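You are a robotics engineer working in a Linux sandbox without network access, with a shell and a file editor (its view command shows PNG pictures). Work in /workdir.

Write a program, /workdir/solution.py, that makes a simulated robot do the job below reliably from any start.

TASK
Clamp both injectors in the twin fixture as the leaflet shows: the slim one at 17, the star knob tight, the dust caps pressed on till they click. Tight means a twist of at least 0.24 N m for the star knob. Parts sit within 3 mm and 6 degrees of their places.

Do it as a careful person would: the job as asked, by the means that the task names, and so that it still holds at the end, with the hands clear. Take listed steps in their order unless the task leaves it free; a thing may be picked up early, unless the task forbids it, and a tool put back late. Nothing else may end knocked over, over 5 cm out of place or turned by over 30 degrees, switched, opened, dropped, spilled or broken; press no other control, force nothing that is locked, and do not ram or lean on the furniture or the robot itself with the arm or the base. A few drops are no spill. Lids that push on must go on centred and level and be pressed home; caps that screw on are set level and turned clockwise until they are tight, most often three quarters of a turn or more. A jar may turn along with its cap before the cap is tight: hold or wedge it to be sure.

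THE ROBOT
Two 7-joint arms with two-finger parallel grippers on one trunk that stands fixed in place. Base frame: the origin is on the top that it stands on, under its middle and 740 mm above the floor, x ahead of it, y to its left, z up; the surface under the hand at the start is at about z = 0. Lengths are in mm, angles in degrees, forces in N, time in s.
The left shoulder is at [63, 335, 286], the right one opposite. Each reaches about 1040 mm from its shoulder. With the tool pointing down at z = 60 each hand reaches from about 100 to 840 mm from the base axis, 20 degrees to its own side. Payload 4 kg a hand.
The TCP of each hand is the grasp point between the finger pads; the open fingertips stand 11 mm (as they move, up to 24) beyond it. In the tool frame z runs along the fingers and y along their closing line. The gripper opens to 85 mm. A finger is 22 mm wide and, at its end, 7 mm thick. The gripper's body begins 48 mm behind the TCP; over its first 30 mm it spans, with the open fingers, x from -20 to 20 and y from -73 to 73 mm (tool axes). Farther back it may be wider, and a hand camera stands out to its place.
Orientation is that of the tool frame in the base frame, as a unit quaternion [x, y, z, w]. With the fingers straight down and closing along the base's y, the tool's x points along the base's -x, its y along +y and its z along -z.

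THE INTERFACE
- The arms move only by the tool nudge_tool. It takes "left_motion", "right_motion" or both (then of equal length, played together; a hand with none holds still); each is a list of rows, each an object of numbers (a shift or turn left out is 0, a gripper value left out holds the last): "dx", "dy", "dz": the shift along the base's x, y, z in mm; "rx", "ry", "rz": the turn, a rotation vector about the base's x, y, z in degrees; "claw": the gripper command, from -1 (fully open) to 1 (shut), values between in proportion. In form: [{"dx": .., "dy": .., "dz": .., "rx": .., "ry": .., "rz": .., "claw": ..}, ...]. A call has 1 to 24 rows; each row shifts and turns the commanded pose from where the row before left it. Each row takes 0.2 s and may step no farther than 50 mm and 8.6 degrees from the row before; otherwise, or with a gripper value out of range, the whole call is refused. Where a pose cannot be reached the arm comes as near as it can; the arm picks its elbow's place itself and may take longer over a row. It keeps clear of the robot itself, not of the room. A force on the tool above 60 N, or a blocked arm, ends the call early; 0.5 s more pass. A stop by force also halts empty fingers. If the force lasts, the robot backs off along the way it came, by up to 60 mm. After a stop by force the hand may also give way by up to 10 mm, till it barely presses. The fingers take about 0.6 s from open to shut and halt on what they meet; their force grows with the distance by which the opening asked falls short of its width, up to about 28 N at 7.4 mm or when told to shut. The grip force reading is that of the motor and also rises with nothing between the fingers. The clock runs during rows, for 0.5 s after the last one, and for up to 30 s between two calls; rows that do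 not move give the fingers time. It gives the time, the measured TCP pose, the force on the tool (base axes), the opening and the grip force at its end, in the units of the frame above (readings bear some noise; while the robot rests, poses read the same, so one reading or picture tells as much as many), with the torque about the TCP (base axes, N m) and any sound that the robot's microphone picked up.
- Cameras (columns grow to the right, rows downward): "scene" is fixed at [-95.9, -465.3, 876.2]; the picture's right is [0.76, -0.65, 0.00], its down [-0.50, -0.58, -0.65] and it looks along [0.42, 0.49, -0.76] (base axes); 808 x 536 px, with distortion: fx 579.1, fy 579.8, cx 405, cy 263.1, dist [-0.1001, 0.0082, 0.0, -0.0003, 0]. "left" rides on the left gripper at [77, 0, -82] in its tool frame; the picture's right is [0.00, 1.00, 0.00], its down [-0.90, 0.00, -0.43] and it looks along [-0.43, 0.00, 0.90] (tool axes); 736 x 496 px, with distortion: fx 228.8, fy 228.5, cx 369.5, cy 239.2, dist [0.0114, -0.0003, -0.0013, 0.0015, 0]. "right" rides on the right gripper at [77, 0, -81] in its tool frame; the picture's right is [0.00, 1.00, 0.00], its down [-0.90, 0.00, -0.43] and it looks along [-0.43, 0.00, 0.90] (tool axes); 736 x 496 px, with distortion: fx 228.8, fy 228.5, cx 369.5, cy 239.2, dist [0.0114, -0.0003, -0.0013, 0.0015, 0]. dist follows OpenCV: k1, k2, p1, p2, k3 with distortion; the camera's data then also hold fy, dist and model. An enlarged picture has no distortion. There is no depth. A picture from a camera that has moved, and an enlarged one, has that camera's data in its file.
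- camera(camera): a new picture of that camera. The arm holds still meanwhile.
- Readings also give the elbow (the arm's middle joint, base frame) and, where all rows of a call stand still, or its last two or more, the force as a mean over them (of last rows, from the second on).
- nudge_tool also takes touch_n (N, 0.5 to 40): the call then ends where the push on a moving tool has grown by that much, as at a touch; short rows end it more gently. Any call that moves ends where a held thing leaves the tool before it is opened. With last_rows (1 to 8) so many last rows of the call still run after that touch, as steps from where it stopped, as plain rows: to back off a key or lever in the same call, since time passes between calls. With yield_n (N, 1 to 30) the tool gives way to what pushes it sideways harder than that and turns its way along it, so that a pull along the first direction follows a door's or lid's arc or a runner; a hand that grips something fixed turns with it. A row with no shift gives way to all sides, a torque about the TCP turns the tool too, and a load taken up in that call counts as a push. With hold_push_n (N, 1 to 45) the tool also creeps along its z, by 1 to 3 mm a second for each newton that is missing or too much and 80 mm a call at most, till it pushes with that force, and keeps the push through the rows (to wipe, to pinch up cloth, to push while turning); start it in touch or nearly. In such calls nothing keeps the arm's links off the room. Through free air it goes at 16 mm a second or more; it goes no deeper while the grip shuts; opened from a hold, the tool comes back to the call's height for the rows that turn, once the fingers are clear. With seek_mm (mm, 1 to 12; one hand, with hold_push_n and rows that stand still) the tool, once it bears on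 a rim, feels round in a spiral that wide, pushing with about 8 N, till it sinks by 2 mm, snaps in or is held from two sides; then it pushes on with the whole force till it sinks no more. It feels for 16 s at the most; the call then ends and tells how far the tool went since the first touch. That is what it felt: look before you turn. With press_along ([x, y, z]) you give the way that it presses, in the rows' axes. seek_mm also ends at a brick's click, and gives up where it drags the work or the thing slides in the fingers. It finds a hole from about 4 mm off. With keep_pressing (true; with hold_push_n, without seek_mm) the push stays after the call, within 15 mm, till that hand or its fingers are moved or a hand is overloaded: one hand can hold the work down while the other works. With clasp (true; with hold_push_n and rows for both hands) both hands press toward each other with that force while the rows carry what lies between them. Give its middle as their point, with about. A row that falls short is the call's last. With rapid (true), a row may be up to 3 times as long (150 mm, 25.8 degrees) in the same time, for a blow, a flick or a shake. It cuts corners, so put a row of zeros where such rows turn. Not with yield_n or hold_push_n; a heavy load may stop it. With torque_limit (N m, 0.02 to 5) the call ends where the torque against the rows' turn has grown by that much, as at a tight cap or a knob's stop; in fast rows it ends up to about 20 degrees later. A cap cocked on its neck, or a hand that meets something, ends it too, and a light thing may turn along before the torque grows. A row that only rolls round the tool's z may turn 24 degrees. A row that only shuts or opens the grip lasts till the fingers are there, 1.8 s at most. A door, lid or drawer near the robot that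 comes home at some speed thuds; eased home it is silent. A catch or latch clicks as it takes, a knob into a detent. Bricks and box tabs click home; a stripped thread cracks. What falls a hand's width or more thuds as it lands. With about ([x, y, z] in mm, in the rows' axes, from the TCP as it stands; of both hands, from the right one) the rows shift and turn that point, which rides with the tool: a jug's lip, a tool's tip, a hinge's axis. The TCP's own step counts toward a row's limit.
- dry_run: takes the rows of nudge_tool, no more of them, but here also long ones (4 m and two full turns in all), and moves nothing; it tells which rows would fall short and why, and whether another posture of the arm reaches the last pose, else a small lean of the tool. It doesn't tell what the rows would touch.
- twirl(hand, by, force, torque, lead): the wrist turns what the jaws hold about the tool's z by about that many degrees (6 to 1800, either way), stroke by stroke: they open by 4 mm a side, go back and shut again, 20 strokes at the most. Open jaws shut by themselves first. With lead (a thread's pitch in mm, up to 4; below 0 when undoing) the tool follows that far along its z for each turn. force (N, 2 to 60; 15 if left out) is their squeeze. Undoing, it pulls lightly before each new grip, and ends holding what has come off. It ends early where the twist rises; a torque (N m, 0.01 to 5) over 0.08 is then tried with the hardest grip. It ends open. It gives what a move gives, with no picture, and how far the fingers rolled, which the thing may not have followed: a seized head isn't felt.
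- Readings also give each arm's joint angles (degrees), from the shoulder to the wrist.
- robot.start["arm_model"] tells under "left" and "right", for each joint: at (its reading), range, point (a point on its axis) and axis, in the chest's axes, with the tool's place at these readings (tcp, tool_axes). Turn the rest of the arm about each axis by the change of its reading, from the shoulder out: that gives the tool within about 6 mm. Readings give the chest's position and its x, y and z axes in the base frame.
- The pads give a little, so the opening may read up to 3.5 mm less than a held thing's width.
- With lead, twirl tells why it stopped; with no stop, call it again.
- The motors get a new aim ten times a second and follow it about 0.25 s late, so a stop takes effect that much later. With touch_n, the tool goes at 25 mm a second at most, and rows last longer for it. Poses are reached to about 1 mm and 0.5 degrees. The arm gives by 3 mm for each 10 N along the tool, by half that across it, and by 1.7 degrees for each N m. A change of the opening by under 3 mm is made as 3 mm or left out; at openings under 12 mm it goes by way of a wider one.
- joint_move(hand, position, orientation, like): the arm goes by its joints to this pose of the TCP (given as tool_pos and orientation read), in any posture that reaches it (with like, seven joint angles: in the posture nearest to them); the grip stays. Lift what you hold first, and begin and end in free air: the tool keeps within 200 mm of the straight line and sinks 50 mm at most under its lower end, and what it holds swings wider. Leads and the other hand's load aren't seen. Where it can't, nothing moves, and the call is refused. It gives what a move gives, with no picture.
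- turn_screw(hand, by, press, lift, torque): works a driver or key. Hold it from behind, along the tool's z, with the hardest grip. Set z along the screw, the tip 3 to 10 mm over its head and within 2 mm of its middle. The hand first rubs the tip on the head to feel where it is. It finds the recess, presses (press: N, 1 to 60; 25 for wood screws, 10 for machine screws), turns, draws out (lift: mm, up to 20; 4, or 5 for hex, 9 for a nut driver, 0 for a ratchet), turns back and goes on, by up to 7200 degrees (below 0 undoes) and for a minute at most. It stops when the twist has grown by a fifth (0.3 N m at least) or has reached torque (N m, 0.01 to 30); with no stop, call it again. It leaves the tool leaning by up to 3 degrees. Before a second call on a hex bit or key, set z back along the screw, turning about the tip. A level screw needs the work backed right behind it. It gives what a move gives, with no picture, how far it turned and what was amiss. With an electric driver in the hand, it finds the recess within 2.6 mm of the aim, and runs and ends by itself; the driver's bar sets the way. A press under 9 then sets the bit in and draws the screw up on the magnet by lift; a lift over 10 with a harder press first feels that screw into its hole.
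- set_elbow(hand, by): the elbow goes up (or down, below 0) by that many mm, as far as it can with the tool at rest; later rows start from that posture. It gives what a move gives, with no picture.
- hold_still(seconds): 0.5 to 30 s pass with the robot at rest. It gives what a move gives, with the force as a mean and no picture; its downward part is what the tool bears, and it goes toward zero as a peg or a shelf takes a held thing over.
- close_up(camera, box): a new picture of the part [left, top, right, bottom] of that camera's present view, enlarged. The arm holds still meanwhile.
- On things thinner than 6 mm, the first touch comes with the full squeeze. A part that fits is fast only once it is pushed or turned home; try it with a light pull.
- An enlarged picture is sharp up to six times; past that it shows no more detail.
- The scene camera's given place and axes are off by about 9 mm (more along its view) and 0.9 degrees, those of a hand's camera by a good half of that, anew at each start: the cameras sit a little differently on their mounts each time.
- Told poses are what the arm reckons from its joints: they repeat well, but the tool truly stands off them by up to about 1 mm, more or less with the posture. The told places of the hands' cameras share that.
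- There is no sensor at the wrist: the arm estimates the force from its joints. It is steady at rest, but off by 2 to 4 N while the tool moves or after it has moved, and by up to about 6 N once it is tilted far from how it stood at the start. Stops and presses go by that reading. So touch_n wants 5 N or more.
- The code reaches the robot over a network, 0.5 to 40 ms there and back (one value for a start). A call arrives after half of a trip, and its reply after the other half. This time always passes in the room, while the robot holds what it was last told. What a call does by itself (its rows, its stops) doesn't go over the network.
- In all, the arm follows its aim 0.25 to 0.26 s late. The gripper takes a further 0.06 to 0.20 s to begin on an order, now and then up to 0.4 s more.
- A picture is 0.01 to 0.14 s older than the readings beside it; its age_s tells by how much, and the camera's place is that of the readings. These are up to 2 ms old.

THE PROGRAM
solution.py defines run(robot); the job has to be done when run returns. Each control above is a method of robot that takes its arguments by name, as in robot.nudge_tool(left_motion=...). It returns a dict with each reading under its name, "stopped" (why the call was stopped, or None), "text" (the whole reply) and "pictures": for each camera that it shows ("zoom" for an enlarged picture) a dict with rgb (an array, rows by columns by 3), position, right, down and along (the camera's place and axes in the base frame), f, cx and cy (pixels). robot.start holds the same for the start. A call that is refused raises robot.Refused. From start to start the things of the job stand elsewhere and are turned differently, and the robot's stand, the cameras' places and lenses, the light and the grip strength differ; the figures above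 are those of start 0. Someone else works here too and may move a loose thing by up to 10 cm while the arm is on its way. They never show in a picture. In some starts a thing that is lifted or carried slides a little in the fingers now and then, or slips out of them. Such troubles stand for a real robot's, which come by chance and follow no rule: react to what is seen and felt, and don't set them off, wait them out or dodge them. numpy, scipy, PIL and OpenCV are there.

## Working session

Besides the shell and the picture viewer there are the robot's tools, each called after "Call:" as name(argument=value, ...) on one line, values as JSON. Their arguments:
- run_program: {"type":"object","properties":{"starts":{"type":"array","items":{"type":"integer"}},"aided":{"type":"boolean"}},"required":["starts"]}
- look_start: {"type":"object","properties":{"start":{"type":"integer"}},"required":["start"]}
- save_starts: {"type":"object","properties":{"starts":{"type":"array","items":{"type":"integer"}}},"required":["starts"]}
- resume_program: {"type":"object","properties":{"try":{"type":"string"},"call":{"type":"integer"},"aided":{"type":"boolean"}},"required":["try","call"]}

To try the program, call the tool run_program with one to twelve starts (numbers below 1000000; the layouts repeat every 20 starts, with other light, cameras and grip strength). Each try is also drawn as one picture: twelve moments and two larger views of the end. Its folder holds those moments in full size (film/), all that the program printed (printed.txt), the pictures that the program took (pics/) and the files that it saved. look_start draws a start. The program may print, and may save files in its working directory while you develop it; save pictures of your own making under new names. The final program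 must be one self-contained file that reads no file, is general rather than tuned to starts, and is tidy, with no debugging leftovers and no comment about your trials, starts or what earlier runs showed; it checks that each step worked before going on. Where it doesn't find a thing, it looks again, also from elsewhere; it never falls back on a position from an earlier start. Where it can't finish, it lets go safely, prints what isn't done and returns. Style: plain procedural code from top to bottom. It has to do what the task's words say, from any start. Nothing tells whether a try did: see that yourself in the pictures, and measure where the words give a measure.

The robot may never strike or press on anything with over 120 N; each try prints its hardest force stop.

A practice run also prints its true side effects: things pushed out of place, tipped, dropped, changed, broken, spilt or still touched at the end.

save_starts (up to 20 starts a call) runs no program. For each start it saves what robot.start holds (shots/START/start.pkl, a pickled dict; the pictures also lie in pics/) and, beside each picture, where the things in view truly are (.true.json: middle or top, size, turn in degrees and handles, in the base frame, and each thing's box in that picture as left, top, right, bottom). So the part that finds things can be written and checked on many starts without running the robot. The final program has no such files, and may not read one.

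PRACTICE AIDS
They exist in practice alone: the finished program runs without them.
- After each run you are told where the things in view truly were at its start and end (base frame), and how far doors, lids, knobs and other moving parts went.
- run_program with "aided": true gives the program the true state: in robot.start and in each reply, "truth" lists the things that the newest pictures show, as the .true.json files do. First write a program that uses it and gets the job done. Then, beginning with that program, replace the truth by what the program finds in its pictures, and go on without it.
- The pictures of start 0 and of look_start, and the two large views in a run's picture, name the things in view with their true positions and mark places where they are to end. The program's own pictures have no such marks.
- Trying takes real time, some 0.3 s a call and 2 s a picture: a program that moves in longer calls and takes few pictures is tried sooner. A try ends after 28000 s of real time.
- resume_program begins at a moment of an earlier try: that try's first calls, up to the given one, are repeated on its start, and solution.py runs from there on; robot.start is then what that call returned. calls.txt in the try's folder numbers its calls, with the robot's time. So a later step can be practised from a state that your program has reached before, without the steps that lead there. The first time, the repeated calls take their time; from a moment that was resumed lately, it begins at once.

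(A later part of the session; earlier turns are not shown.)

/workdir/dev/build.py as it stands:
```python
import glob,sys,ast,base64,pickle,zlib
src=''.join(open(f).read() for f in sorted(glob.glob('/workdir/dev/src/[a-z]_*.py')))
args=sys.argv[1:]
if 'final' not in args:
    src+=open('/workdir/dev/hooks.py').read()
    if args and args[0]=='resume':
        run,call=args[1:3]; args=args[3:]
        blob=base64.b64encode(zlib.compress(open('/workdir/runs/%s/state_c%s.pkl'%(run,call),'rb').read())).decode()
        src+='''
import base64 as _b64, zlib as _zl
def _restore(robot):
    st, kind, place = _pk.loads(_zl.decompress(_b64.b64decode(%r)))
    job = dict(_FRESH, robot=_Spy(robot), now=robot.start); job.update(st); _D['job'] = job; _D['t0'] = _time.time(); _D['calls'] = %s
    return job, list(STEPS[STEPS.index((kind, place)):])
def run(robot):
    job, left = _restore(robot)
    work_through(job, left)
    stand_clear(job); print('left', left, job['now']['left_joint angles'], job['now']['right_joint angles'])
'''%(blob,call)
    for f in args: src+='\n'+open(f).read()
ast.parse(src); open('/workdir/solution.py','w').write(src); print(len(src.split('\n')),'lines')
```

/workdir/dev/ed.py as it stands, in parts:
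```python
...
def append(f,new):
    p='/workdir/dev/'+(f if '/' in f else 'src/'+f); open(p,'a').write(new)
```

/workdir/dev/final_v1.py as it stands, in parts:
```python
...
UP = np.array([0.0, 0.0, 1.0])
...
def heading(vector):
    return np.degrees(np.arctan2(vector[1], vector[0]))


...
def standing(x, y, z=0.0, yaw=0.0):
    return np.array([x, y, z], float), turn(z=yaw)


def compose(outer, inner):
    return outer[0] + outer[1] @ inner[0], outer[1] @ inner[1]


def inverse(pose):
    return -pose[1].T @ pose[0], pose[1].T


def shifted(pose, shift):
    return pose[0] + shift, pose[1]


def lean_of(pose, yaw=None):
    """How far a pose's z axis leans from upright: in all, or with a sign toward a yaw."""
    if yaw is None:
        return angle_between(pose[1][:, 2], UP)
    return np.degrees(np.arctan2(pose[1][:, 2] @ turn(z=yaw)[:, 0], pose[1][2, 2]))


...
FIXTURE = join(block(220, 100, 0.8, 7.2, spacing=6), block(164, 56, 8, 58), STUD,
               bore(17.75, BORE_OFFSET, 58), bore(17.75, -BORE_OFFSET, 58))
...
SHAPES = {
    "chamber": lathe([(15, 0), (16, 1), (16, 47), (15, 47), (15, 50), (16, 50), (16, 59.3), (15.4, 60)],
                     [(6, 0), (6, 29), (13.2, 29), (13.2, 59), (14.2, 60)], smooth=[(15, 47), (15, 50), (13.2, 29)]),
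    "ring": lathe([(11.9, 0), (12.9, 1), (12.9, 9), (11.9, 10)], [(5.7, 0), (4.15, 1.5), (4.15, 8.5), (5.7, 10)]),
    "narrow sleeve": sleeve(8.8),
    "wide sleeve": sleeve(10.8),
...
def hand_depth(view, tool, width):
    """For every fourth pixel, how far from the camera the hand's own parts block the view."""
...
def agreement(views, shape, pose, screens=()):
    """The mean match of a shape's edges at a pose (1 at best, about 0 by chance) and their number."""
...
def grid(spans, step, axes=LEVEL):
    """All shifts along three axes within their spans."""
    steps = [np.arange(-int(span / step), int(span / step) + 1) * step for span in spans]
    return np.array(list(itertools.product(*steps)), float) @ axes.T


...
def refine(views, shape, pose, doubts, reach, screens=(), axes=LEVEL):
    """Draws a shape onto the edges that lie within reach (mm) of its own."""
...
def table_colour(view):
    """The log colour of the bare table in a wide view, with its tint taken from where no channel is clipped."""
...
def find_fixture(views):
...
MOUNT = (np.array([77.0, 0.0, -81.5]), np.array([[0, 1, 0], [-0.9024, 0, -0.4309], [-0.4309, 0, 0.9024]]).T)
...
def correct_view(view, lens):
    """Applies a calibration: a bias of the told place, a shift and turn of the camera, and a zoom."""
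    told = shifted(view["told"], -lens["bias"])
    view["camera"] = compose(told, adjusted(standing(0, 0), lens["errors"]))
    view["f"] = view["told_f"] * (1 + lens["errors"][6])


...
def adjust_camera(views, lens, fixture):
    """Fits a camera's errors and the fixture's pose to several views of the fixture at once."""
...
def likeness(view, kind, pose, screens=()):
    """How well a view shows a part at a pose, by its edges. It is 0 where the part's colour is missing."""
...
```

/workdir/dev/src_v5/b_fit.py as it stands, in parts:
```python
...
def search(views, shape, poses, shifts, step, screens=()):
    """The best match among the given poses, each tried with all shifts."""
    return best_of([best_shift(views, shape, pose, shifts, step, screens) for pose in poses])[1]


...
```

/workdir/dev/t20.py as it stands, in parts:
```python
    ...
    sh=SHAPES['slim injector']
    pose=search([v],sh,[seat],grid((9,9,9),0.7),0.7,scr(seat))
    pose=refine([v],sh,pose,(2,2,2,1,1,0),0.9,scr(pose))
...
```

View /workdir/pics/m1.png

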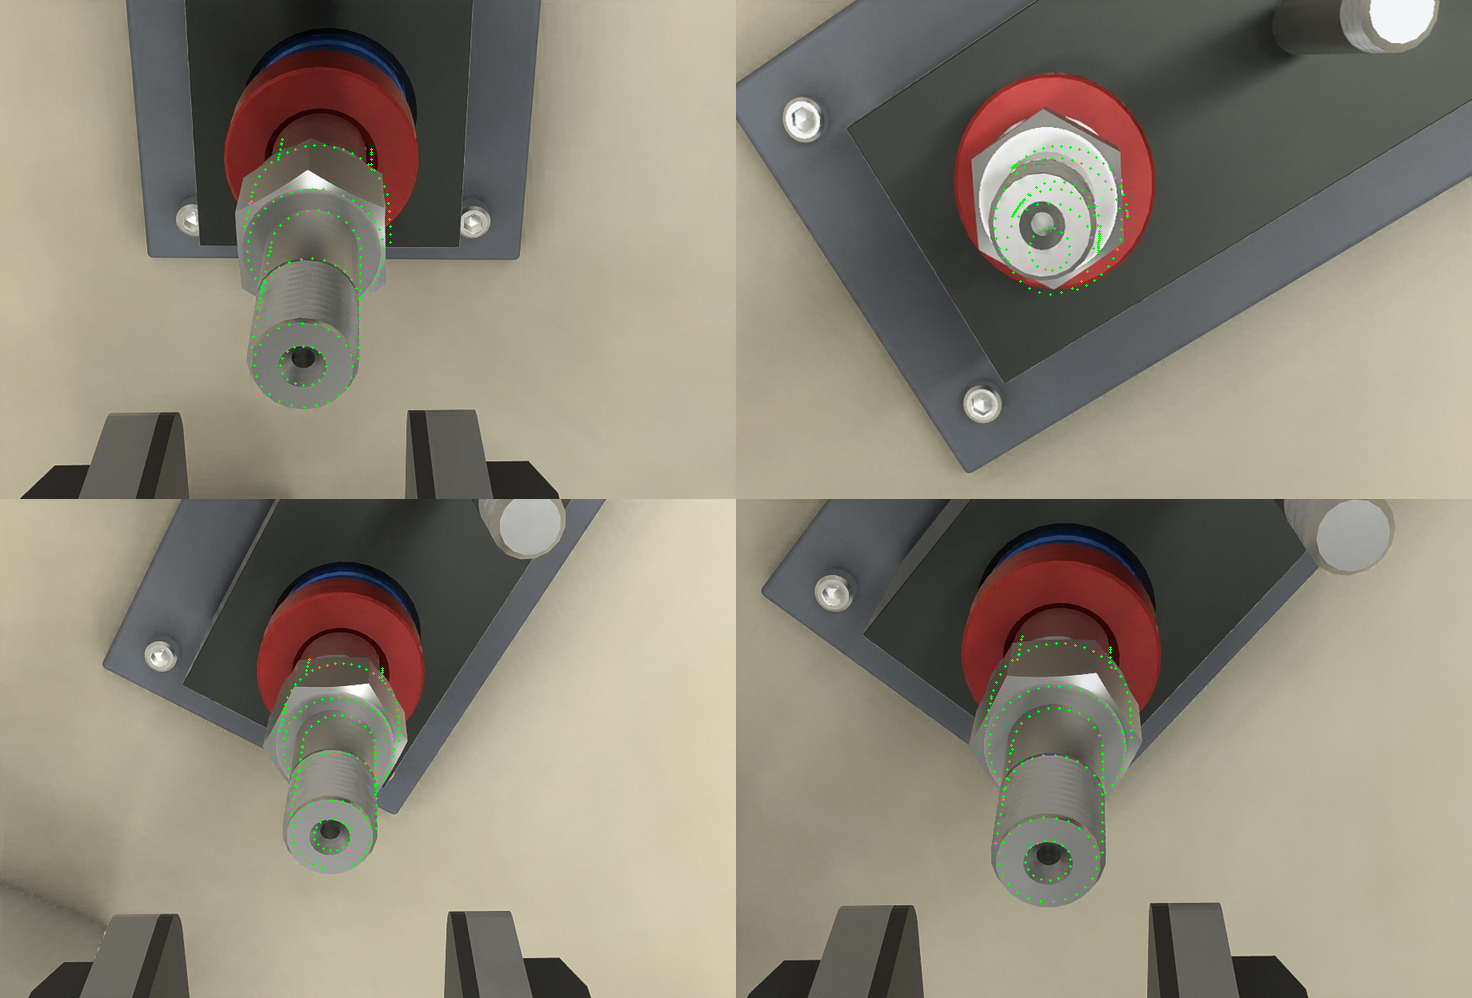

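```bash
cd /workdir; sed -i 's/pose=search(\[v\],sh,\[seat\],grid((9,9,9),0.7),0.7,scr(seat))/seat=shifted(seat,np.array([9.,0,0])); pose=search([v],sh,[seat],grid((12,12,16),1.0),1.0,scr(seat)); pose=search([v],sh,[pose],grid((2,2,6),0.5),0.5,scr(pose))/' dev/t20.py; python3 dev/t20.py; grep -h 'injector.*seated' runs/0{2[0-9],30}*/log.txt | sed 's/^.*c[0-9]* //' | cut -c1-110 | awk '{print}' | sort -t'(' -k2 | head -24; grep -h 'injector.*seated' runs/0{2[0-9],30}*/log.txt | wc -l; grep -h 'seated.*False' runs/0{2[0-9],30}*/log.txt | cut -c1-140 | head -20
```

```text
[182.73479 174.89554 152.25507]
254 [345.6  90.   46.8] 0.7 (np.float64(0.6684412512588692), 171) 0.98 0.87
258 [348.1 100.5  48.2] 0.7 (np.float64(0.9160322832254139), 149) 1.0 1.19
259 [348.3 100.8  46.7] 0.8 (np.float64(0.9140361456014262), 149) 1.0 1.19
264 [348.1  94.8  47.2] 0.8 (np.float64(0.6707068488327006), 168) 1.0 0.87
281 [347.2  96.9  46. ] 0.7 (np.float64(0.7222473863550071), 171) 0.98 0.94
0
```

```bash
cd /workdir; ls runs/030_start119 | head -20; grep -m3 seated runs/030_start119/log.txt; grep -n "seated" dev/hooks.py | cut -c1-260; cat runs/0{2[0-9],30}*/log.txt 2>/dev/null | grep -c seated; ls runs/*/log.txt | wc -l
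```

```text
bearings.pkl
calls.txt
film
film.png
fits.pkl
ih024.pkl
ih028.pkl
ih032.pkl
ih036.pkl
ih040.pkl
ih044.pkl
ih048.pkl
ih052.pkl
ih056.pkl
ih060.pkl
ih064.pkl
ih068.pkl
ih072.pkl
ih075.pkl
log.txt
 162.3 c79   seated v25 True (0.82, 219) [-0.15 -0.32  0.57] 0.2 T-
 193.9 c102   seated v29 True (0.86, 307) [ 0.16 -0.26  0.63] 0.2 T-
 219.1 c120   seated v33 True (0.67, 63) [-0.38  0.83 -1.25] 0.1 T-
86:    _keep('is_seated', thing['kind'], _D['pose'], _D['agree'][0])
87:    _log('  seated v%d' % _D['n'], r, _D['agree'], _D['pose'][0] - seat_pose(job, hand, thing['kind'], place)[0], _lean(_D['pose']), _tr(thing['kind'], _D['pose']))
88:_wrap('is_seated', _is)
98:    t = job['things'][-1]; _log(' look_again', lost['kind'], lost['looks'], 'NOT FOUND' if any(l is lost for l in job['lost']) else (t['pose'][0].round(), _lean(t['pose']), t.get('seated')))
510
74
```

```bash
cd /workdir; python3 - <<'E'
import glob,re,collections,numpy as np
D=collections.defaultdict(list)
for f in sorted(glob.glob('runs/*/log.txt')):
    if int(f[5:8])<16: continue
    kind=None
    for l in open(f):
        m=re.search(r'STEP (.*?) -?[\d.]+ real',l) or re.search(r'STEP (.*?) -?[\d.]+',l)
        if m: kind=m.group(1)
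        m=re.search(r'seated v\d+ (True|False) \(([-\d.]+), (\d+)\) \[\s*([-\d.e]+)\s+([-\d.e]+)\s+([-\d.e]+)\s*\]',l)
        if m: D[kind].append((float(m.group(6)),float(m.group(2)),m.group(1),f[5:18],float(m.group(4)),float(m.group(5))))
for k,v in D.items():
    z=np.array([a[0] for a in v if a[2]=='True'])
    print(k,len(v),'z mean %.2f sd %.2f min %.2f max %.2f'%(z.mean(),z.std(),z.min(),z.max()),'False:',[(a[3],a[0],a[1]) for a in v if a[2]=='False'][:6])
for k in ('slim injector','cap'):
    print(k,sorted([(a[0],a[3]) for a in D[k]])[-8:])
E
grep -n -i "calib\|lens\|bias" runs/030_start138/log.txt | head
```

```text
chamber 120 z mean 0.74 sd 0.29 min -0.04 max 1.61 False: []
ring 118 z mean -0.57 sd 0.82 min -2.61 max 2.02 False: []
narrow sleeve 59 z mean 0.35 sd 0.26 min -0.17 max 1.11 False: []
wide sleeve 59 z mean 0.37 sd 0.32 min -0.20 max 1.56 False: []
slim injector 57 z mean 0.29 sd 0.82 min -1.83 max 2.85 False: []
thick injector 55 z mean 0.57 sd 0.93 min -1.95 max 3.25 False: []
bridge 54 z mean 0.32 sd 0.35 min -0.59 max 1.02 False: []
washer 52 z mean 1.29 sd 0.57 min -0.13 max 2.50 False: []
knob 52 z mean -0.86 sd 0.63 min -2.06 max 0.99 False: []
cap 102 z mean 0.51 sd 0.65 min -0.85 max 2.28 False: []
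slim injector [(0.85, '026_start117/'), (0.98, '026_start107/'), (1.0, '026_start115/'), (1.21, '023_start72/l'), (1.62, '024_start83/l'), (1.69, '020_start64/l'), (1.99, '030_start129/'), (2.85, '020_start60/l')]
cap [(1.4, '018_start44/l'), (1.54, '023_start76/l'), (1.69, '016_start40/l'), (2.01, '017_start50/l'), (2.14, '030_start122/'), (2.18, '029_start107/'), (2.2, '026_start110/'), (2.28, '022_start69/l')]
1:  59.3 c31 calib left 165 bias [-0.03 -0.7  -0.43] err [ 2.4   1.48 -3.71  0.34 -0.2   0.18] -0.0004 (array([334.71,  45.  ,  -0.45]), np.float64(90.09), (0.85, 3043))
3: 111.2 c58 calib right 162 bias [-0.12 -0.65  0.46] err [-1.58 -3.04  6.86 -0.29 -0.03  0.29] 0.0011 (array([334.6 ,  45.07,  -0.16]), np.float64(90.22), (0.87, 3025))
```

```bash
cd /workdir; python3 dev/build.py
```

```text
2082 lines
```

Call:
run_program(starts=[218,221,222,223,228,236,238])

```text
start 218: the program ran to its end; ended at 800 s after 374 calls; force stops 0; side effects: none; picture: runs/033_start218/film.png
truly, at the start (base frame, mm): spray chamber middle [257.0, 340.0, 30.0], turned 75.0 degrees; nozzle seat ring middle [388.0, 197.0, 5.0], turned -97.0 degrees; narrow clamping sleeve middle [316.0, 200.0, 16.0], turned -43.0 degrees; slim injector middle [366.0, 341.0, 64.0], turned -88.0 degrees; spray chamber middle [428.0, 458.0, 30.0], turned 87.0 degrees; nozzle seat ring middle [230.0, 242.0, 5.0], turned 62.0 degrees; wide clamping sleeve middle [441.0, -49.0, 16.0], turned -117.0 degrees; thick injector middle [369.0, 273.0, 64.0], turned -88.0 degrees; clamp bridge middle [479.0, -193.0, 18.0], turned -90.0 degrees; clamp washer middle [225.0, -71.0, 14.0], turned -123.0 degrees; inlet dust cap middle [112.0, -255.0, 8.0], turned -162.0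 degrees; inlet dust cap middle [308.0, -160.0, 8.0], turned -152.0 degrees; star knob middle [298.0, -217.0, 15.0], turned -21.0 degrees; injector rack middle [368.0, 306.0, 26.0], turned -88.0 degrees; injector fixture leaflet middle [593.0, 129.0, 133.0], turned -90.0 degrees
truly, at the end (base frame, mm): spray chamber middle [335.0, -7.0, 44.0], turned -75.0 degrees; nozzle seat ring middle [336.0, -7.0, 48.0], turned -142.0 degrees; narrow clamping sleeve middle [336.0, 97.0, 70.0], turned -22.0 degrees; slim injector middle [336.0, 96.0, 95.0], turned -90.0 degrees; spray chamber middle [335.0, 97.0, 44.0], turned 68.0 degrees; wide clamping sleeve middle [336.0, -7.0, 70.0], turned -47.0 degrees; thick injector middle [336.0, -8.0, 95.0], turned -90.0 degrees; clamp bridge middle [336.0, 45.0, 128.0], turned 90.0 degrees; clamp washer middle [335.0, 45.0, 135.0], turned 150.0 degrees; inlet dust cap middle [336.0, -7.0, 149.0], turned 49.0 degrees; star knob middle [335.0, 45.0, 152.0], turned 0.0 degrees; spacer collar middle [275.0, -555.0, 5.0], turned -90.0 degrees; square-bore drive hub middle [305.0, -675.0, 13.0], turned -78.0 degrees; thread guard cap middle [350.0, -550.0, 7.0], turned -90.0 degrees
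Both injectors are clamped, the knob is tight and both caps have clicked.

start 221: the program ran to its end; ended at 807 s after 373 calls; force stops 0; side effects: none; picture: runs/033_start221/film.png
truly, at the start (base frame, mm): spray chamber middle [481.0, 71.0, 30.0], turned -99.0 degrees; nozzle seat ring middle [411.0, 239.0, 5.0], turned 33.0 degrees; narrow clamping sleeve middle [210.0, 254.0, 16.0], turned 109.0 degrees; slim injector middle [383.0, 460.0, 64.0], turned -68.0 degrees; spray chamber middle [493.0, 368.0, 30.0], turned 166.0 degrees; nozzle seat ring middle [196.0, 559.0, 5.0], turned -115.0 degrees; wide clamping sleeve middle [216.0, -254.0, 16.0], turned 109.0 degrees; thick injector middle [408.0, 397.0, 64.0], turned -68.0 degrees; clamp bridge middle [468.0, -56.0, 18.0], turned -98.0 degrees; clamp washer middle [394.0, -36.0, 14.0], turned -102.0 degrees; inlet dust cap middle [224.0, -119.0, 8.0], turned 130.0 degrees; inlet dust cap middle [333.0, -113.0, 8.0], turned -114.0 degrees; star knob middle [364.0, -167.0, 15.0], turned -48.0 degrees; injector fixture leaflet middle [628.0, 153.0, 133.0], turned -90.0 degrees; injector rack middle [396.0, 427.0, 26.0], turned -68.0 degrees; washer perch middle [394.0, -36.0, 6.0], turned -102.0 degrees
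truly, at the end (base frame, mm): spray chamber middle [335.0, 197.0, 44.0], turned -30.0 degrees; nozzle seat ring middle [335.0, 197.0, 48.0], turned -51.0 degrees; narrow clamping sleeve middle [335.0, 197.0, 70.0], turned -130.0 degrees; slim injector middle [336.0, 197.0, 95.0], turned 99.0 degrees; spray chamber middle [335.0, 93.0, 44.0], turned 155.0 degrees; nozzle seat ring middle [335.0, 93.0, 48.0], turned -35.0 degrees; wide clamping sleeve middle [335.0, 94.0, 70.0], turned -161.0 degrees; thick injector middle [335.0, 94.0, 95.0], turned 116.0 degrees; clamp bridge middle [335.0, 145.0, 128.0], turned -90.0 degrees; clamp washer middle [335.0, 145.0, 135.0], turned -172.0 degrees; inlet dust cap middle [335.0, 93.0, 149.0], turned -141.0 degrees; inlet dust cap middle [336.0, 197.0, 149.0], turned -25.0 degrees; star knob middle [335.0, 145.0, 152.0], turned -42.0 degrees; square-bore drive hub middle [305.0, -575.0, 13.0], turned -78.0 degrees; spacer collar middle [275.0, -455.0, 5.0], turned -90.0 degrees
Both injectors are clamped, the knob is tight and both caps have clicked.

start 222: the program ran to its end; ended at 766 s after 362 calls; force stops 0; side effects: none; picture: runs/033_start222/film.png
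truly, at the start (base frame, mm): spray chamber middle [354.0, 489.0, 30.0], turned -60.0 degrees; nozzle seat ring middle [152.0, 174.0, 5.0], turned -79.0 degrees; narrow clamping sleeve middle [199.0, -57.0, 16.0], turned -142.0 degrees; slim injector middle [400.0, 374.0, 64.0], turned -103.0 degrees; spray chamber middle [120.0, 455.0, 30.0], turned 33.0 degrees; nozzle seat ring middle [421.0, 124.0, 5.0], turned -14.0 degrees; wide clamping sleeve middle [396.0, 41.0, 16.0], turned 8.0 degrees; thick injector middle [385.0, 307.0, 64.0], turned -103.0 degrees; clamp bridge middle [385.0, -113.0, 18.0], turned -98.0 degrees; clamp washer middle [277.0, -69.0, 14.0], turned -60.0 degrees; inlet dust cap middle [239.0, -199.0, 8.0], turned -83.0 degrees; inlet dust cap middle [201.0, -234.0, 8.0], turned 104.0 degrees; star knob middle [370.0, -236.0, 15.0], turned 167.0 degrees; injector fixture leaflet middle [579.0, 95.0, 133.0], turned -90.0 degrees; injector rack middle [392.0, 339.0, 26.0], turned -103.0 degrees; clamp rest middle [385.0, -113.0, 7.0], turned -98.0 degrees
truly, at the end (base frame, mm): spray chamber middle [285.0, 147.0, 44.0], turned -112.0 degrees; nozzle seat ring middle [285.0, 43.0, 48.0], turned 32.0 degrees; narrow clamping sleeve middle [285.0, 147.0, 70.0], turned -22.0 degrees; slim injector middle [286.0, 147.0, 95.0], turned -91.0 degrees; spray chamber middle [285.0, 43.0, 44.0], turned -155.0 degrees; nozzle seat ring middle [285.0, 147.0, 48.0], turned 48.0 degrees; wide clamping sleeve middle [285.0, 43.0, 70.0], turned 18.0 degrees; thick injector middle [286.0, 43.0, 95.0], turned -149.0 degrees; clamp bridge middle [285.0, 95.0, 128.0], turned -90.0 degrees; clamp washer middle [285.0, 95.0, 135.0], turned 41.0 degrees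; inlet dust cap middle [286.0, 147.0, 149.0], turned 7.0 degrees; inlet dust cap middle [286.0, 43.0, 149.0], turned -166.0 degrees; star knob middle [285.0, 95.0, 152.0], turned 145.0 degrees; square-bore drive hub middle [255.0, -625.0, 13.0], turned -78.0 degrees; spacer collar middle [225.0, -505.0, 5.0], turned -90.0 degrees; thread guard cap middle [300.0, -500.0, 7.0], turned -90.0 degrees
Both injectors are clamped, the knob is tight and both caps have clicked.

start 223: the program ran to its end; ended at 854 s after 408 calls; force stops 0; side effects: none; picture: runs/033_start223/film.png
truly, at the start (base frame, mm): spray chamber middle [314.0, 163.0, 30.0], turned 78.0 degrees; nozzle seat ring middle [418.0, 316.0, 5.0], turned -123.0 degrees; narrow clamping sleeve middle [105.0, 68.0, 16.0], turned 164.0 degrees; slim injector middle [310.0, 329.0, 64.0], turned -120.0 degrees; spray chamber middle [205.0, 27.0, 30.0], turned -73.0 degrees; nozzle seat ring middle [376.0, 419.0, 5.0], turned 52.0 degrees; wide clamping sleeve middle [421.0, -132.0, 16.0], turned -19.0 degrees; thick injector middle [276.0, 270.0, 64.0], turned -120.0 degrees; clamp bridge middle [463.0, -258.0, 18.0], turned -96.0 degrees; clamp washer middle [386.0, -203.0, 14.0], turned -69.0 degrees; inlet dust cap middle [174.0, -431.0, 8.0], turned 52.0 degrees; inlet dust cap middle [204.0, -263.0, 8.0], turned -116.0 degrees; star knob middle [336.0, -324.0, 15.0], turned -172.0 degrees; injector fixture leaflet middle [600.0, 79.0, 133.0], turned -82.0 degrees; washer perch middle [386.0, -203.0, 6.0], turned -69.0 degrees; clamp rest middle [463.0, -258.0, 7.0], turned -96.0 degrees
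truly, at the end (base frame, mm): spray chamber middle [335.0, -57.0, 44.0], turned -5.0 degrees; nozzle seat ring middle [335.0, -57.0, 48.0], turned -137.0 degrees; narrow clamping sleeve middle [335.0, 47.0, 70.0], turned -129.0 degrees; slim injector middle [335.0, 47.0, 95.0], turned 110.0 degrees; spray chamber middle [335.0, 47.0, 44.0], turned 72.0 degrees; nozzle seat ring middle [335.0, 48.0, 48.0], turned 26.0 degrees; wide clamping sleeve middle [335.0, -57.0, 70.0], turned 61.0 degrees; thick injector middle [336.0, -57.0, 95.0], turned -92.0 degrees; clamp bridge middle [335.0, -4.0, 128.0], turned 91.0 degrees; clamp washer middle [335.0, -4.0, 135.0], turned -149.0 degrees; inlet dust cap middle [336.0, -57.0, 149.0], turned 61.0 degrees; inlet dust cap middle [335.0, 48.0, 149.0], turned -27.0 degrees; star knob middle [335.0, -5.0, 152.0], turned -117.0 degrees; spacer collar middle [275.0, -605.0, 5.0], turned -90.0 degrees; square-bore drive hub middle [305.0, -725.0, 13.0], turned -78.0 degrees; thread guard cap middle [350.0, -600.0, 7.0], turned -90.0 degrees
Both injectors are clamped, the knob is tight and both caps have clicked.

start 228: the program ran to its end; ended at 862 s after 381 calls; force stops 0; side effects: none; picture: runs/033_start228/film.png
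truly, at the start (base frame, mm): spray chamber middle [146.0, -52.0, 30.0], turned 166.0 degrees; nozzle seat ring middle [185.0, 211.0, 5.0], turned -27.0 degrees; narrow clamping sleeve middle [177.0, 66.0, 16.0], turned -158.0 degrees; slim injector middle [391.0, 247.0, 64.0], turned -68.0 degrees; spray chamber middle [413.0, -9.0, 30.0], turned 4.0 degrees; nozzle seat ring middle [219.0, 267.0, 5.0], turned 68.0 degrees; wide clamping sleeve middle [190.0, -195.0, 16.0], turned 96.0 degrees; thick injector middle [417.0, 185.0, 64.0], turned -68.0 degrees; clamp bridge middle [413.0, -238.0, 18.0], turned -73.0 degrees; clamp washer middle [278.0, -185.0, 14.0], turned -81.0 degrees; inlet dust cap middle [108.0, -397.0, 8.0], turned 15.0 degrees; inlet dust cap middle [242.0, -326.0, 8.0], turned 89.0 degrees; star knob middle [284.0, -247.0, 15.0], turned 91.0 degrees; injector fixture leaflet middle [579.0, 45.0, 133.0], turned -90.0 degrees; clamp rest middle [413.0, -238.0, 7.0], turned -73.0 degrees; drive pin middle [375.0, -547.0, 26.0], turned -90.0 degrees
truly, at the end (base frame, mm): spray chamber middle [285.0, -7.0, 44.0], turned -93.0 degrees; narrow clamping sleeve middle [285.0, 97.0, 70.0], turned 82.0 degrees; slim injector middle [285.0, 97.0, 95.0], turned -91.0 degrees; spray chamber middle [285.0, 97.0, 44.0], turned 27.0 degrees; nozzle seat ring middle [286.0, -7.0, 48.0], turned 166.0 degrees; wide clamping sleeve middle [286.0, -7.0, 70.0], turned -173.0 degrees; thick injector middle [286.0, -7.0, 95.0], turned -90.0 degrees; clamp bridge middle [285.0, 46.0, 128.0], turned 90.0 degrees; clamp washer middle [285.0, 45.0, 135.0], turned -21.0 degrees; inlet dust cap middle [286.0, -7.0, 149.0], turned 105.0 degrees; inlet dust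 cap middle [285.0, 97.0, 149.0], turned 89.0 degrees; star knob middle [285.0, 45.0, 152.0], turned 59.0 degrees; spacer collar middle [225.0, -555.0, 5.0], turned -90.0 degrees; square-bore drive hub middle [255.0, -675.0, 13.0], turned -78.0 degrees; thread guard cap middle [300.0, -550.0, 7.0], turned -90.0 degrees; drive pin middle [375.0, -631.0, 26.0], turned -90.0 degrees
Both injectors are clamped, the knob is tight and both caps have clicked.

start 236: the program ran to its end; ended at 843 s after 416 calls; force stops 0; side effects: none; picture: runs/033_start236/film.png
truly, at the start (base frame, mm): spray chamber middle [326.0, 28.0, 30.0], turned -163.0 degrees; nozzle seat ring middle [-10.0, 256.0, 5.0], turned 115.0 degrees; narrow clamping sleeve middle [374.0, 144.0, 16.0], turned -133.0 degrees; slim injector middle [228.0, 360.0, 64.0], turned -79.0 degrees; spray chamber middle [359.0, 267.0, 30.0], turned -152.0 degrees; nozzle seat ring middle [224.0, 515.0, 5.0], turned 137.0 degrees; wide clamping sleeve middle [328.0, -66.0, 16.0], turned -90.0 degrees; thick injector middle [241.0, 293.0, 64.0], turned -79.0 degrees; clamp bridge middle [389.0, -182.0, 18.0], turned -93.0 degrees; clamp washer middle [155.0, -49.0, 14.0], turned -68.0 degrees; inlet dust cap middle [54.0, -228.0, 8.0], turned 137.0 degrees; inlet dust cap middle [287.0, -288.0, 8.0], turned -107.0 degrees; star knob middle [196.0, -241.0, 15.0], turned -30.0 degrees; injector fixture leaflet middle [528.0, 126.0, 133.0], turned -91.0 degrees; clamp rest middle [389.0, -182.0, 7.0], turned -93.0 degrees; injector rack middle [234.0, 325.0, 26.0], turned -79.0 degrees
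truly, at the end (base frame, mm): spray chamber middle [235.0, 147.0, 44.0], turned -22.0 degrees; narrow clamping sleeve middle [235.0, 148.0, 70.0], turned -74.0 degrees; slim injector middle [235.0, 148.0, 95.0], turned -49.0 degrees; spray chamber middle [235.0, 43.0, 44.0], turned -132.0 degrees; nozzle seat ring middle [235.0, 148.0, 48.0], turned 65.0 degrees; wide clamping sleeve middle [235.0, 44.0, 70.0], turned 0.0 degrees; thick injector middle [235.0, 44.0, 95.0], turned -30.0 degrees; clamp bridge middle [235.0, 95.0, 128.0], turned -90.0 degrees; clamp washer middle [235.0, 95.0, 135.0], turned -169.0 degrees; inlet dust cap middle [235.0, 44.0, 149.0], turned -103.0 degrees; inlet dust cap middle [235.0, 148.0, 149.0], turned -86.0 degrees; star knob middle [235.0, 95.0, 152.0], turned -10.0 degrees; square-bore drive hub middle [205.0, -625.0, 13.0], turned -78.0 degrees; spacer collar middle [175.0, -505.0, 5.0], turned -90.0 degrees; drive pin middle [325.0, -623.0, 26.0], turned -90.0 degrees; drive pin middle [325.0, -581.0, 26.0], turned -90.0 degrees
Both injectors are clamped, the knob is tight and both caps have clicked.

start 238: the program ran to its end; ended at 821 s after 376 calls; force stops 0; side effects: none; picture: runs/033_start238/film.png
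truly, at the start (base frame, mm): spray chamber middle [257.0, 340.0, 30.0], turned 75.0 degrees; nozzle seat ring middle [388.0, 197.0, 5.0], turned -97.0 degrees; narrow clamping sleeve middle [316.0, 200.0, 16.0], turned -43.0 degrees; slim injector middle [366.0, 341.0, 64.0], turned -88.0 degrees; spray chamber middle [428.0, 457.0, 30.0], turned 87.0 degrees; nozzle seat ring middle [230.0, 242.0, 5.0], turned 62.0 degrees; wide clamping sleeve middle [441.0, -49.0, 16.0], turned -117.0 degrees; thick injector middle [369.0, 273.0, 64.0], turned -88.0 degrees; clamp bridge middle [479.0, -193.0, 18.0], turned -90.0 degrees; clamp washer middle [225.0, -71.0, 14.0], turned -123.0 degrees; inlet dust cap middle [112.0, -255.0, 8.0], turned -162.0 degrees; inlet dust cap middle [308.0, -161.0, 8.0], turned -152.0 degrees; star knob middle [297.0, -217.0, 15.0], turned -21.0 degrees; injector rack middle [368.0, 306.0, 26.0], turned -88.0 degrees; injector fixture leaflet middle [593.0, 129.0, 133.0], turned -90.0 degrees; washer perch middle [225.0, -71.0, 6.0], turned -123.0 degrees
truly, at the end (base frame, mm): spray chamber middle [335.0, -7.0, 44.0], turned -75.0 degrees; nozzle seat ring middle [335.0, 97.0, 48.0], turned -136.0 degrees; narrow clamping sleeve middle [335.0, 97.0, 70.0], turned -23.0 degrees; slim injector middle [335.0, 96.0, 95.0], turned -130.0 degrees; spray chamber middle [335.0, 97.0, 44.0], turned 67.0 degrees; nozzle seat ring middle [335.0, -7.0, 48.0], turned 173.0 degrees; wide clamping sleeve middle [335.0, -7.0, 70.0], turned -48.0 degrees; thick injector middle [335.0, -8.0, 95.0], turned -180.0 degrees; clamp bridge middle [335.0, 45.0, 128.0], turned 90.0 degrees; clamp washer middle [335.0, 45.0, 135.0], turned -161.0 degrees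; inlet dust cap middle [335.0, -8.0, 149.0], turned 63.0 degrees; inlet dust cap middle [335.0, 96.0, 149.0], turned -122.0 degrees; star knob middle [335.0, 45.0, 152.0], turned 7.0 degrees; spacer collar middle [275.0, -555.0, 5.0], turned -90.0 degrees; square-bore drive hub middle [305.0, -675.0, 13.0], turned -78.0 degrees; thread guard cap middle [350.0, -550.0, 7.0], turned -90.0 degrees
Both injectors are clamped, the knob is tight and both caps have clicked.
```

```bash
cd /workdir; grep -h 'calib\|seated\|STEP' runs/033_start218/log.txt | cut -c1-190; for r in runs/033*; do echo $r; grep -h calib $r/log.txt | cut -c1-170; grep -h 'seated' $r/log.txt | grep -o '\[.*\]' | awk '{gsub(/[][]/,""); printf "%s ",$3} END{print ""}'; done; python3 dev/sm.py 033 | grep -v 'dry_run\|set_elbow' | cut -c1-170 | head -50
```

```text
  56.3 c31 calib left 158 bias [ 0.68 -0.13 -0.77] err [ 5.   -0.04 13.6  -0.31  0.76  0.15] -0.0021 (array([335.07,  44.78,   0.06]), np.float64(90.25), (0.87, 2994))
 106.2 c58 calib right 155 bias [ 0.44 -0.24  0.37] err [ -1.52   0.77 -12.98   0.66  -0.28  -0.48] -0.0013 (array([335.49,  45.76,  -0.58]), np.float64(89.99), (0.84, 3079))
 106.2 c58 STEP chamber 52.0 real 95 MB 291
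 156.2 c84   seated v25 True (0.81, 287) [ 0.36 -0.08  0.51] 0.1 T-
 156.2 c84 STEP chamber -52.0 real 132 MB 291
 186.0 c102   seated v29 True (0.85, 300) [-0.2  -0.63  0.71] 0.2 T-
 186.0 c102 STEP ring 52.0 real 159 MB 291
 235.1 c129   seated v33 True (0.88, 80) [-0.31  0.27 -0.38] 0.1 T-
 235.1 c129 STEP ring -52.0 real 198 MB 291
 276.6 c155   seated v37 True (0.85, 93) [ 0.04  0.19 -0.24] 0.1 T-
 276.6 c155 STEP narrow sleeve 52.0 real 227 MB 291
 301.8 c175   seated v41 True (0.91, 230) [ 1.06 -0.37  0.18] 0.0 T-
 301.8 c175 STEP wide sleeve -52.0 real 249 MB 291
 327.8 c195   seated v45 True (0.87, 252) [ 0.53  0.04 -0.18] 0.3 T-
 327.8 c195 STEP slim injector 52.0 real 271 MB 291
 359.4 c218   seated v49 True (0.64, 171) [ 1.17 -0.37 -0.67] 0.1 T-
 359.4 c218 STEP thick injector -52.0 real 300 MB 291
 389.0 c239   seated v53 True (0.72, 179) [1.08 0.16 0.08] 0.5 T-
 389.0 c239 STEP bridge 0.0 real 326 MB 291
 432.5 c266   seated v57 True (0.89, 194) [ 0.49 -0.01 -0.05] 0.4 T-
 432.5 c266 STEP washer 0.0 real 364 MB 291
 458.5 c286   seated v61 True (0.91, 157) [0.44 0.14 0.68] 0.3 T-
 458.5 c286 STEP knob 0.0 real 388 MB 291
 717.4 c324   seated v65 True (0.64, 173) [-0.59  0.03 -0.24] 0.2 T-
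 717.4 c324 STEP cap 52.0 real 578 MB 291
 744.4 c343   seated v69 True (0.84, 143) [ 0.36 -1.04 -0.3 ] 0.1 T-
 744.4 c343 STEP cap -52.0 real 610 MB 291
 792.0 c372   seated v73 True (0.79, 142) [ 0.54 -0.88  0.4 ] 0.2 T-
runs/033_start218
  56.3 c31 calib left 158 bias [ 0.68 -0.13 -0.77] err [ 5.   -0.04 13.6  -0.31  0.76  0.15] -0.0021 (array([335.07,  44.78,   0.06]), np.float64(90.25), (0.87, 2994))
 106.2 c58 calib right 155 bias [ 0.44 -0.24  0.37] err [ -1.52   0.77 -12.98   0.66  -0.28  -0.48] -0.0013 (array([335.49,  45.76,  -0.58]), np.float64(89.99), (0.84, 30
0.51 0.71 -0.38 -0.24 0.18 -0.18 -0.67 0.08 -0.05 0.68 -0.24 -0.3 0.4 
runs/033_start221
  59.1 c31 calib left 150 bias [ 1.06 -0.14 -0.8 ] err [-5.81 -2.95  7.21  0.32 -0.34 -0.27] -0.0005 (array([334.29, 144.33,   0.3 ]), np.float64(90.08), (0.83, 3158))
 108.5 c58 calib right 167 bias [ 0.78 -0.27  0.64] err [-3.57 -1.36 -1.45  0.01  0.4  -0.32] 0.0021 (array([334.64, 145.46,  -0.4 ]), np.float64(89.88), (0.83, 3048))
0.91 0.62 -1.08 -0.38 0.37 0.33 1.01 0.28 0.41 0.93 -1.57 -0.12 0.87 
runs/033_start222
  57.7 c31 calib left 158 bias [-0.89 -0.03 -0.83] err [  6.02  -1.3  -13.39   0.01  -0.45  -0.06] 0.0006 (array([284.71,  94.96,   0.07]), np.float64(89.97), (0.85, 3045
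 107.2 c58 calib right 163 bias [-0.59  0.06  0.32] err [ 2.66  1.16  2.98 -0.2  -0.11  0.24] 0.0008 (array([284.25,  94.88,  -0.67]), np.float64(89.74), (0.86, 3049))
1.1 0.91 -1.37 -1.92 0.41 0.66 1.03 0.01 0.67 1.05 -1.82 2. 0.81 
runs/033_start223
  58.3 c31 calib left 165 bias [ 0.3   0.58 -0.38] err [ -6.16  -2.65 -10.38   0.26  -0.36  -0.32] -0.0016 (array([334.89,  -4.72,  -0.31]), np.float64(90.3), (0.84, 3058
 110.0 c59 calib right 149 bias [0.54 0.45 0.24] err [ 1.72  1.85  5.07  0.1   0.22 -0.01] 0.0021 (array([334.5 ,  -4.75,  -0.26]), np.float64(90.09), (0.84, 3064))
1.13 0.68 -0.53 0.58 -0.17 0.56 -0.32 0.48 0.9 1. -1.23 -0.04 -0.58 
runs/033_start228
  60.5 c31 calib left 155 bias [ 0.26 -0.75 -0.6 ] err [ 0.26  2.32 10.34 -0.46 -0.11  0.14] -0.0017 (array([285.71,  44.94,  -0.48]), np.float64(90.11), (0.84, 3023))
 111.6 c58 calib right 162 bias [ 0.13 -0.76  0.31] err [-1.25 -4.26 -0.15  0.12  0.22  0.02] 0.0004 (array([285.91,  44.57,  -0.98]), np.float64(90.03), (0.84, 3042))
1.18 1.16 -0.01 0.28 1.18 0.19 0.9 1. 1.15 1.13 -0.62 -1.05 0.67 
runs/033_start236
  58.7 c31 calib left 159 bias [-0.94  0.42 -0.85] err [-2.92  2.42  2.8  -0.25  0.55  0.06] -0.0019 (array([235.13,  94.37,  -0.75]), np.float64(89.87), (0.86, 3022))
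 108.9 c58 calib right 164 bias [-0.53  0.45  0.26] err [-2.48 -1.42 -1.94 -0.64  0.26 -0.07] 0.0004 (array([234.31,  94.9 ,  -0.28]), np.float64(90.01), (0.81, 3127))
1. 0.75 -1.16 -1.16 0.03 0.19 0.63 0.33 0.36 1.39 -1.33 -0.41 1.48 
runs/033_start238
  58.7 c31 calib left 157 bias [ 0.71  0.53 -0.65] err [-0.54 -1.34 -7.89 -0.54  0.05  0.33] -0.0015 (array([335.4 ,  44.4 ,  -0.67]), np.float64(89.97), (0.85, 3033))
 109.2 c58 calib right 156 bias [0.69 0.45 0.49] err [ 1.96 -1.51 -1.09  0.27 -0.2   0.07] -0.0016 (array([334.9 ,  44.67,  -0.27]), np.float64(89.9), (0.83, 3066))
0.62 0.83 -0.81 0.23 0.06 0.22 1.06 1.14 0.68 0.77 -1.27 -0.06 0.45 
033_start218 792.0
033_start221 801.0
  c227 thick injector -52: <nudge_tool glide ['stopped in row 6 (left hand): the held thing left the tool; the commanded pose is now the measured one']
  c227 thick injector -52: LOSE thick injector [408. 396. 103.] pick_up
  c228 thick injector -52: pick False w 22.9 0.0 [-7, 18, 5, 116, -2, 46, 81]
  c232 thick injector -52: look_again thick injector 1 (array([408., 395., 6.]), 0.3, None)
  c277 washer 0: plan (left, cost, 86, pick, [495, -48, 32, 206, 0, 0], grip, [6, 16, 0, 0, False], end, [331, -34, 160, 124, 0, 0], None) cpu 1.1
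033_start222 759.0
033_start223 854.0
  c88 chamber -52: standing v26 chamber False (0.0, 0) [309.92 165.16 0.01] lean 0.0 T- pick_up
  c88 chamber -52: LOSE chamber [312. 165. 30.] g
  c88 chamber -52: pick False w 47.9 0.1 [34, 59, -63, 77, 52, 75, 82]
  c92 chamber -52: standing v27 chamber False (0.0, 0) [311.49 163.73 0.] lean 0.0 T- find_in_place
  c95 chamber -52: suspects v28 right [[384, 156, 16]] T-
  c98 chamber -52: examine v29 chamber [384. 156. 16.] 0.9 [377. 160. 30.] lean 0.0 T- cpu 6.0
  c98 chamber -52: look_again chamber 1 (array([377., 160., -0.]), 0.0, None)
  c154 ring -52: <nudge_tool travel ['stopped in row 10 (left hand): the held thing left the tool; the commanded pose is now the measured one']
  c154 ring -52: TRAVEL FAILED left [335.16 -56.71 130.96] [369. 92.3 155.4] [34.8, 21.9, -3.4, 110.4, 1.6, 47.6, 60.3]
  c154 ring -52: LOSE ring [369. 92. 133.] fit_part
  c159 ring -52: suspects v40 left [[376, 141, 4]] T-
  c162 ring -52: examine v41 ring [376. 141. 4.] 0.93 [378. 141. 5.] lean 0.0 T- cpu 1.3
  c162 ring -52: look_again ring 1 (array([378., 141., -0.]), 0.0, None)
  c290 bridge 0: push {'touch_n': 14.0} False foot 132.8 xy [0.27 -0.32] F [0.8, -2.7, -1.8] w 28.1
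  c300 washer 0: plan (right, cost, 86, pick, [349, 21, 32, 169, 0, 0], grip, [6, 16, 0, 0, False], end, [426, 50, 160, 60, 0, 0], None) cpu 1.5
033_start228 854.0
  c266 washer 0: push {'touch_n': 14.0} True foot 135.7 xy [0.04 -0.08] F [-1.9, -0.2, 9.4] w 25.6
  c328 cap 52: push {'touch_n': 14.0} True foot 140.2 xy [-0.29 0.65] F [-1.8, 3.2, 8.4] w 18.2
  c335 cap -52: plan (right, cost, 43, pick, [268, -51, 28, 181, -35, 0], grip, [14, 16, 0, 0, False], end, [274, 123, 29, 207, -35, 0], (TO, [72.0, -192.0, 0.0], 0.0)) c
  c352 cap -52: set_down [72. -192. 0.] 0.0
033_start236 843.0
  c135 ring -52: plan (right, cost, 32, pick, [590, 102, 28, 268, -10, 0], grip, [14, 16, 0, 0, False], end, [452, 91, 28, 58, -10, 0], (TO, [0.0, 150.0, 0.0], 0.0)) cpu 
  c138 ring -52: <nudge_tool travel ["right hand out of reach, approached as far as the arm can: row 9 (row 9: the arm would meet the robot's body; short by 12.0 mm and 1
  c138 ring -52: TRAVEL FAILED right [-12.41 255.57 87.72] [95.9 1.7 155.7] [59.0, 22.4, -42.9, 118.8, 31.5, 51.5, 54.8]
  c138 ring -52: pick False w 40.9 0.1 [59, 22, -43, 119, 32, 52, 55]
  c159 ring -52: plan (left, cost, 41, pick, [258, -131, 29, 181, -29, 0], grip, [14, 16, 0, 0, False], end, [281, -140, 29, 140, -29, 0], (TO, [0.0, 150.0, 0.0], 0.0)) c
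  c177 ring -52: set_down [0. 150. 0.] 0.0
  c301 bridge 0: target (0.72, 108) [-0.1 1.57]
  c308 bridge 0: push {'touch_n': 14.0} False foot 122.6 xy [0.13 -0.7] F [0.2, -1.1, -1.3] w 27.9
  c406 cap -52: target (0.78, 116) [-0. 1.42]
033_start238 821.1
  c338 cap -52: standing v70 cap False (0.0, 0) [119.42 -245.5 0.06] lean 0.0 T- pick_up
  c338 cap -52: LOSE cap [111. -256. 8.] g
  c338 cap -52: pick False w 34.8 0.1 [72, 45, -8, 84, -14, 44, -108]
  c339 cap -52: standing v71 cap False (-0.0, 0) [111.26 -257.42 0.] lean 0.0 T- find_in_place
  c344 cap -52: suspects v72 left [[153, -334, 8]] T-
  c347 cap -52: examine v73 cap [153. -334. 8.] 0.94 [154. -334. 8.] lean 0.0 T- cpu 0.3
  c347 cap -52: look_again cap 1 (array([154., -334., -0.]), 0.0, None)
```

```bash
cd /workdir; cat > dev/t21.py <<'E'
import sys,json,glob
exec(open('/workdir/dev/final_v1.py').read())
from PIL import Image
BIAS=np.array([0.68,-0.13,-0.77])
def load(f,width=85):
    f=f[:-4]; p=json.load(open(f+'.json')); rgb=np.array(Image.open(f+'.png').convert('RGB'))
    axes=Rotation.from_matrix(np.array([p['right'],p['down'],p['along']]).T).as_matrix()
    told=(np.array(p['position']),axes); tool=compose(shifted(told,-BIAS),inverse(MOUNT))
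    v={'rgb':rgb,'fields':{},'log':np.log(cv2.GaussianBlur(rgb.astype(np.float32),(0,0),0.8)+25),'told':told,'told_f':p['f'],'centre':np.array([p['cx'],p['cy']]),'tool':tool,'width':width}
    correct_view(v,lens); v['depth']=hand_depth(v,tool,width)
    return v
for run,ns in (('032_start218',('254','258','259','281')),('033_start218',None)):
    lens={'bias':np.zeros(3),'errors':np.zeros(7)}
    fs=sorted(glob.glob('/workdir/runs/%s/pics/*_zoom.png'%run))
    wide=[load(f) for f in fs[:5]]; tab=table_colour(wide[0])
    for v in wide: v['table']=tab
    rough=find_fixture(wide); print(run,'rough',rough[0].round(1),heading(rough[1][:,0]))
    views=[load(f) for f in fs[5:11]]
    fx=adjust_camera(views,lens,standing(*rough[0][:2],0,heading(rough[1][:,0])))
    print(lens['errors'].round(2),lens['bias'].round(2),fx[0].round(2),heading(fx[1][:,0]),agreement(views,FIXTURE,fx))
    fx=standing(*fx[0],heading(fx[1][:,0])%180)
    for f in [f for f in fs if f.split('/')[-1][:3] in ns] if ns else [fs[48]]:
        v=load(f,23); v['table']=tab
        seat=compose(fx,standing(52,0,35)); sh=SHAPES['slim injector']
        scr=[(FIXTURE,fx),(SHAPES['narrow sleeve'],shifted(seat,19*UP)),(SHAPES['chamber'],shifted(seat,-21*UP))]
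        for span in (1,2,3):
            pose=search([v],sh,[seat],grid((span,span,8),0.5),0.5,scr)
            pose=refine([v],sh,pose,(0.5,0.5,2,1,1,0),0.7,scr)
            print('  ',f.split('/')[-1][:3],span,(pose[0]-seat[0]).round(2),round(lean_of(pose),1),round(likeness(v,'slim injector',pose,scr),2))
E
python3 dev/t21.py
```

```text
032_start218 rough [341.9  53.4   0. ] 89.09517729457693
[ 5.15 -0.1  13.55 -0.31  0.73  0.19 -0.  ] [ 0.67 -0.13 -0.6 ] [ 3.351e+02  4.476e+01 -1.800e-01] 90.21565464697636 (np.float64(0.8646208643492518), 2993)
   254 1 [ 1.09 -1.04  2.1 ] 0.1 0.35
   254 2 [1.89 0.18 0.98] 0.4 0.85
   254 3 [1.89 0.18 0.98] 0.4 0.85
   258 1 [ 1.21 -0.01 -5.54] 0.0 0.89
   258 2 [ 1.93 -0.31  1.41] 0.0 1.18
   258 3 [ 1.93 -0.31  1.41] 0.0 1.18
   259 1 [ 1.02 -0.06 -5.42] 0.1 0.91
   259 2 [ 1.83 -0.3   1.63] 0.0 1.18
   259 3 [ 1.83 -0.3   1.63] 0.0 1.18
   281 1 [1.   0.03 0.39] 0.4 0.95
   281 2 [1.   0.03 0.39] 0.4 0.95
   281 3 [1.   0.03 0.39] 0.4 0.95
033_start218 rough [341.6  53.2   0. ] 89.27732313070584
[ 5.02 -0.02 13.55 -0.3   0.76  0.14 -0.  ] [ 0.67 -0.13 -0.59] [ 3.3508e+02  4.4790e+01 -1.0000e-01] 90.25611416972338 (np.float64(0.8661590433459817), 2994)
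   252 1 [ 1.15 -0.31 -0.68] 0.1 0.83
   252 2 [ 1.34 -0.34  0.37] 0.4 0.85
   252 3 [ 1.34 -0.34  0.37] 0.4 0.85
```

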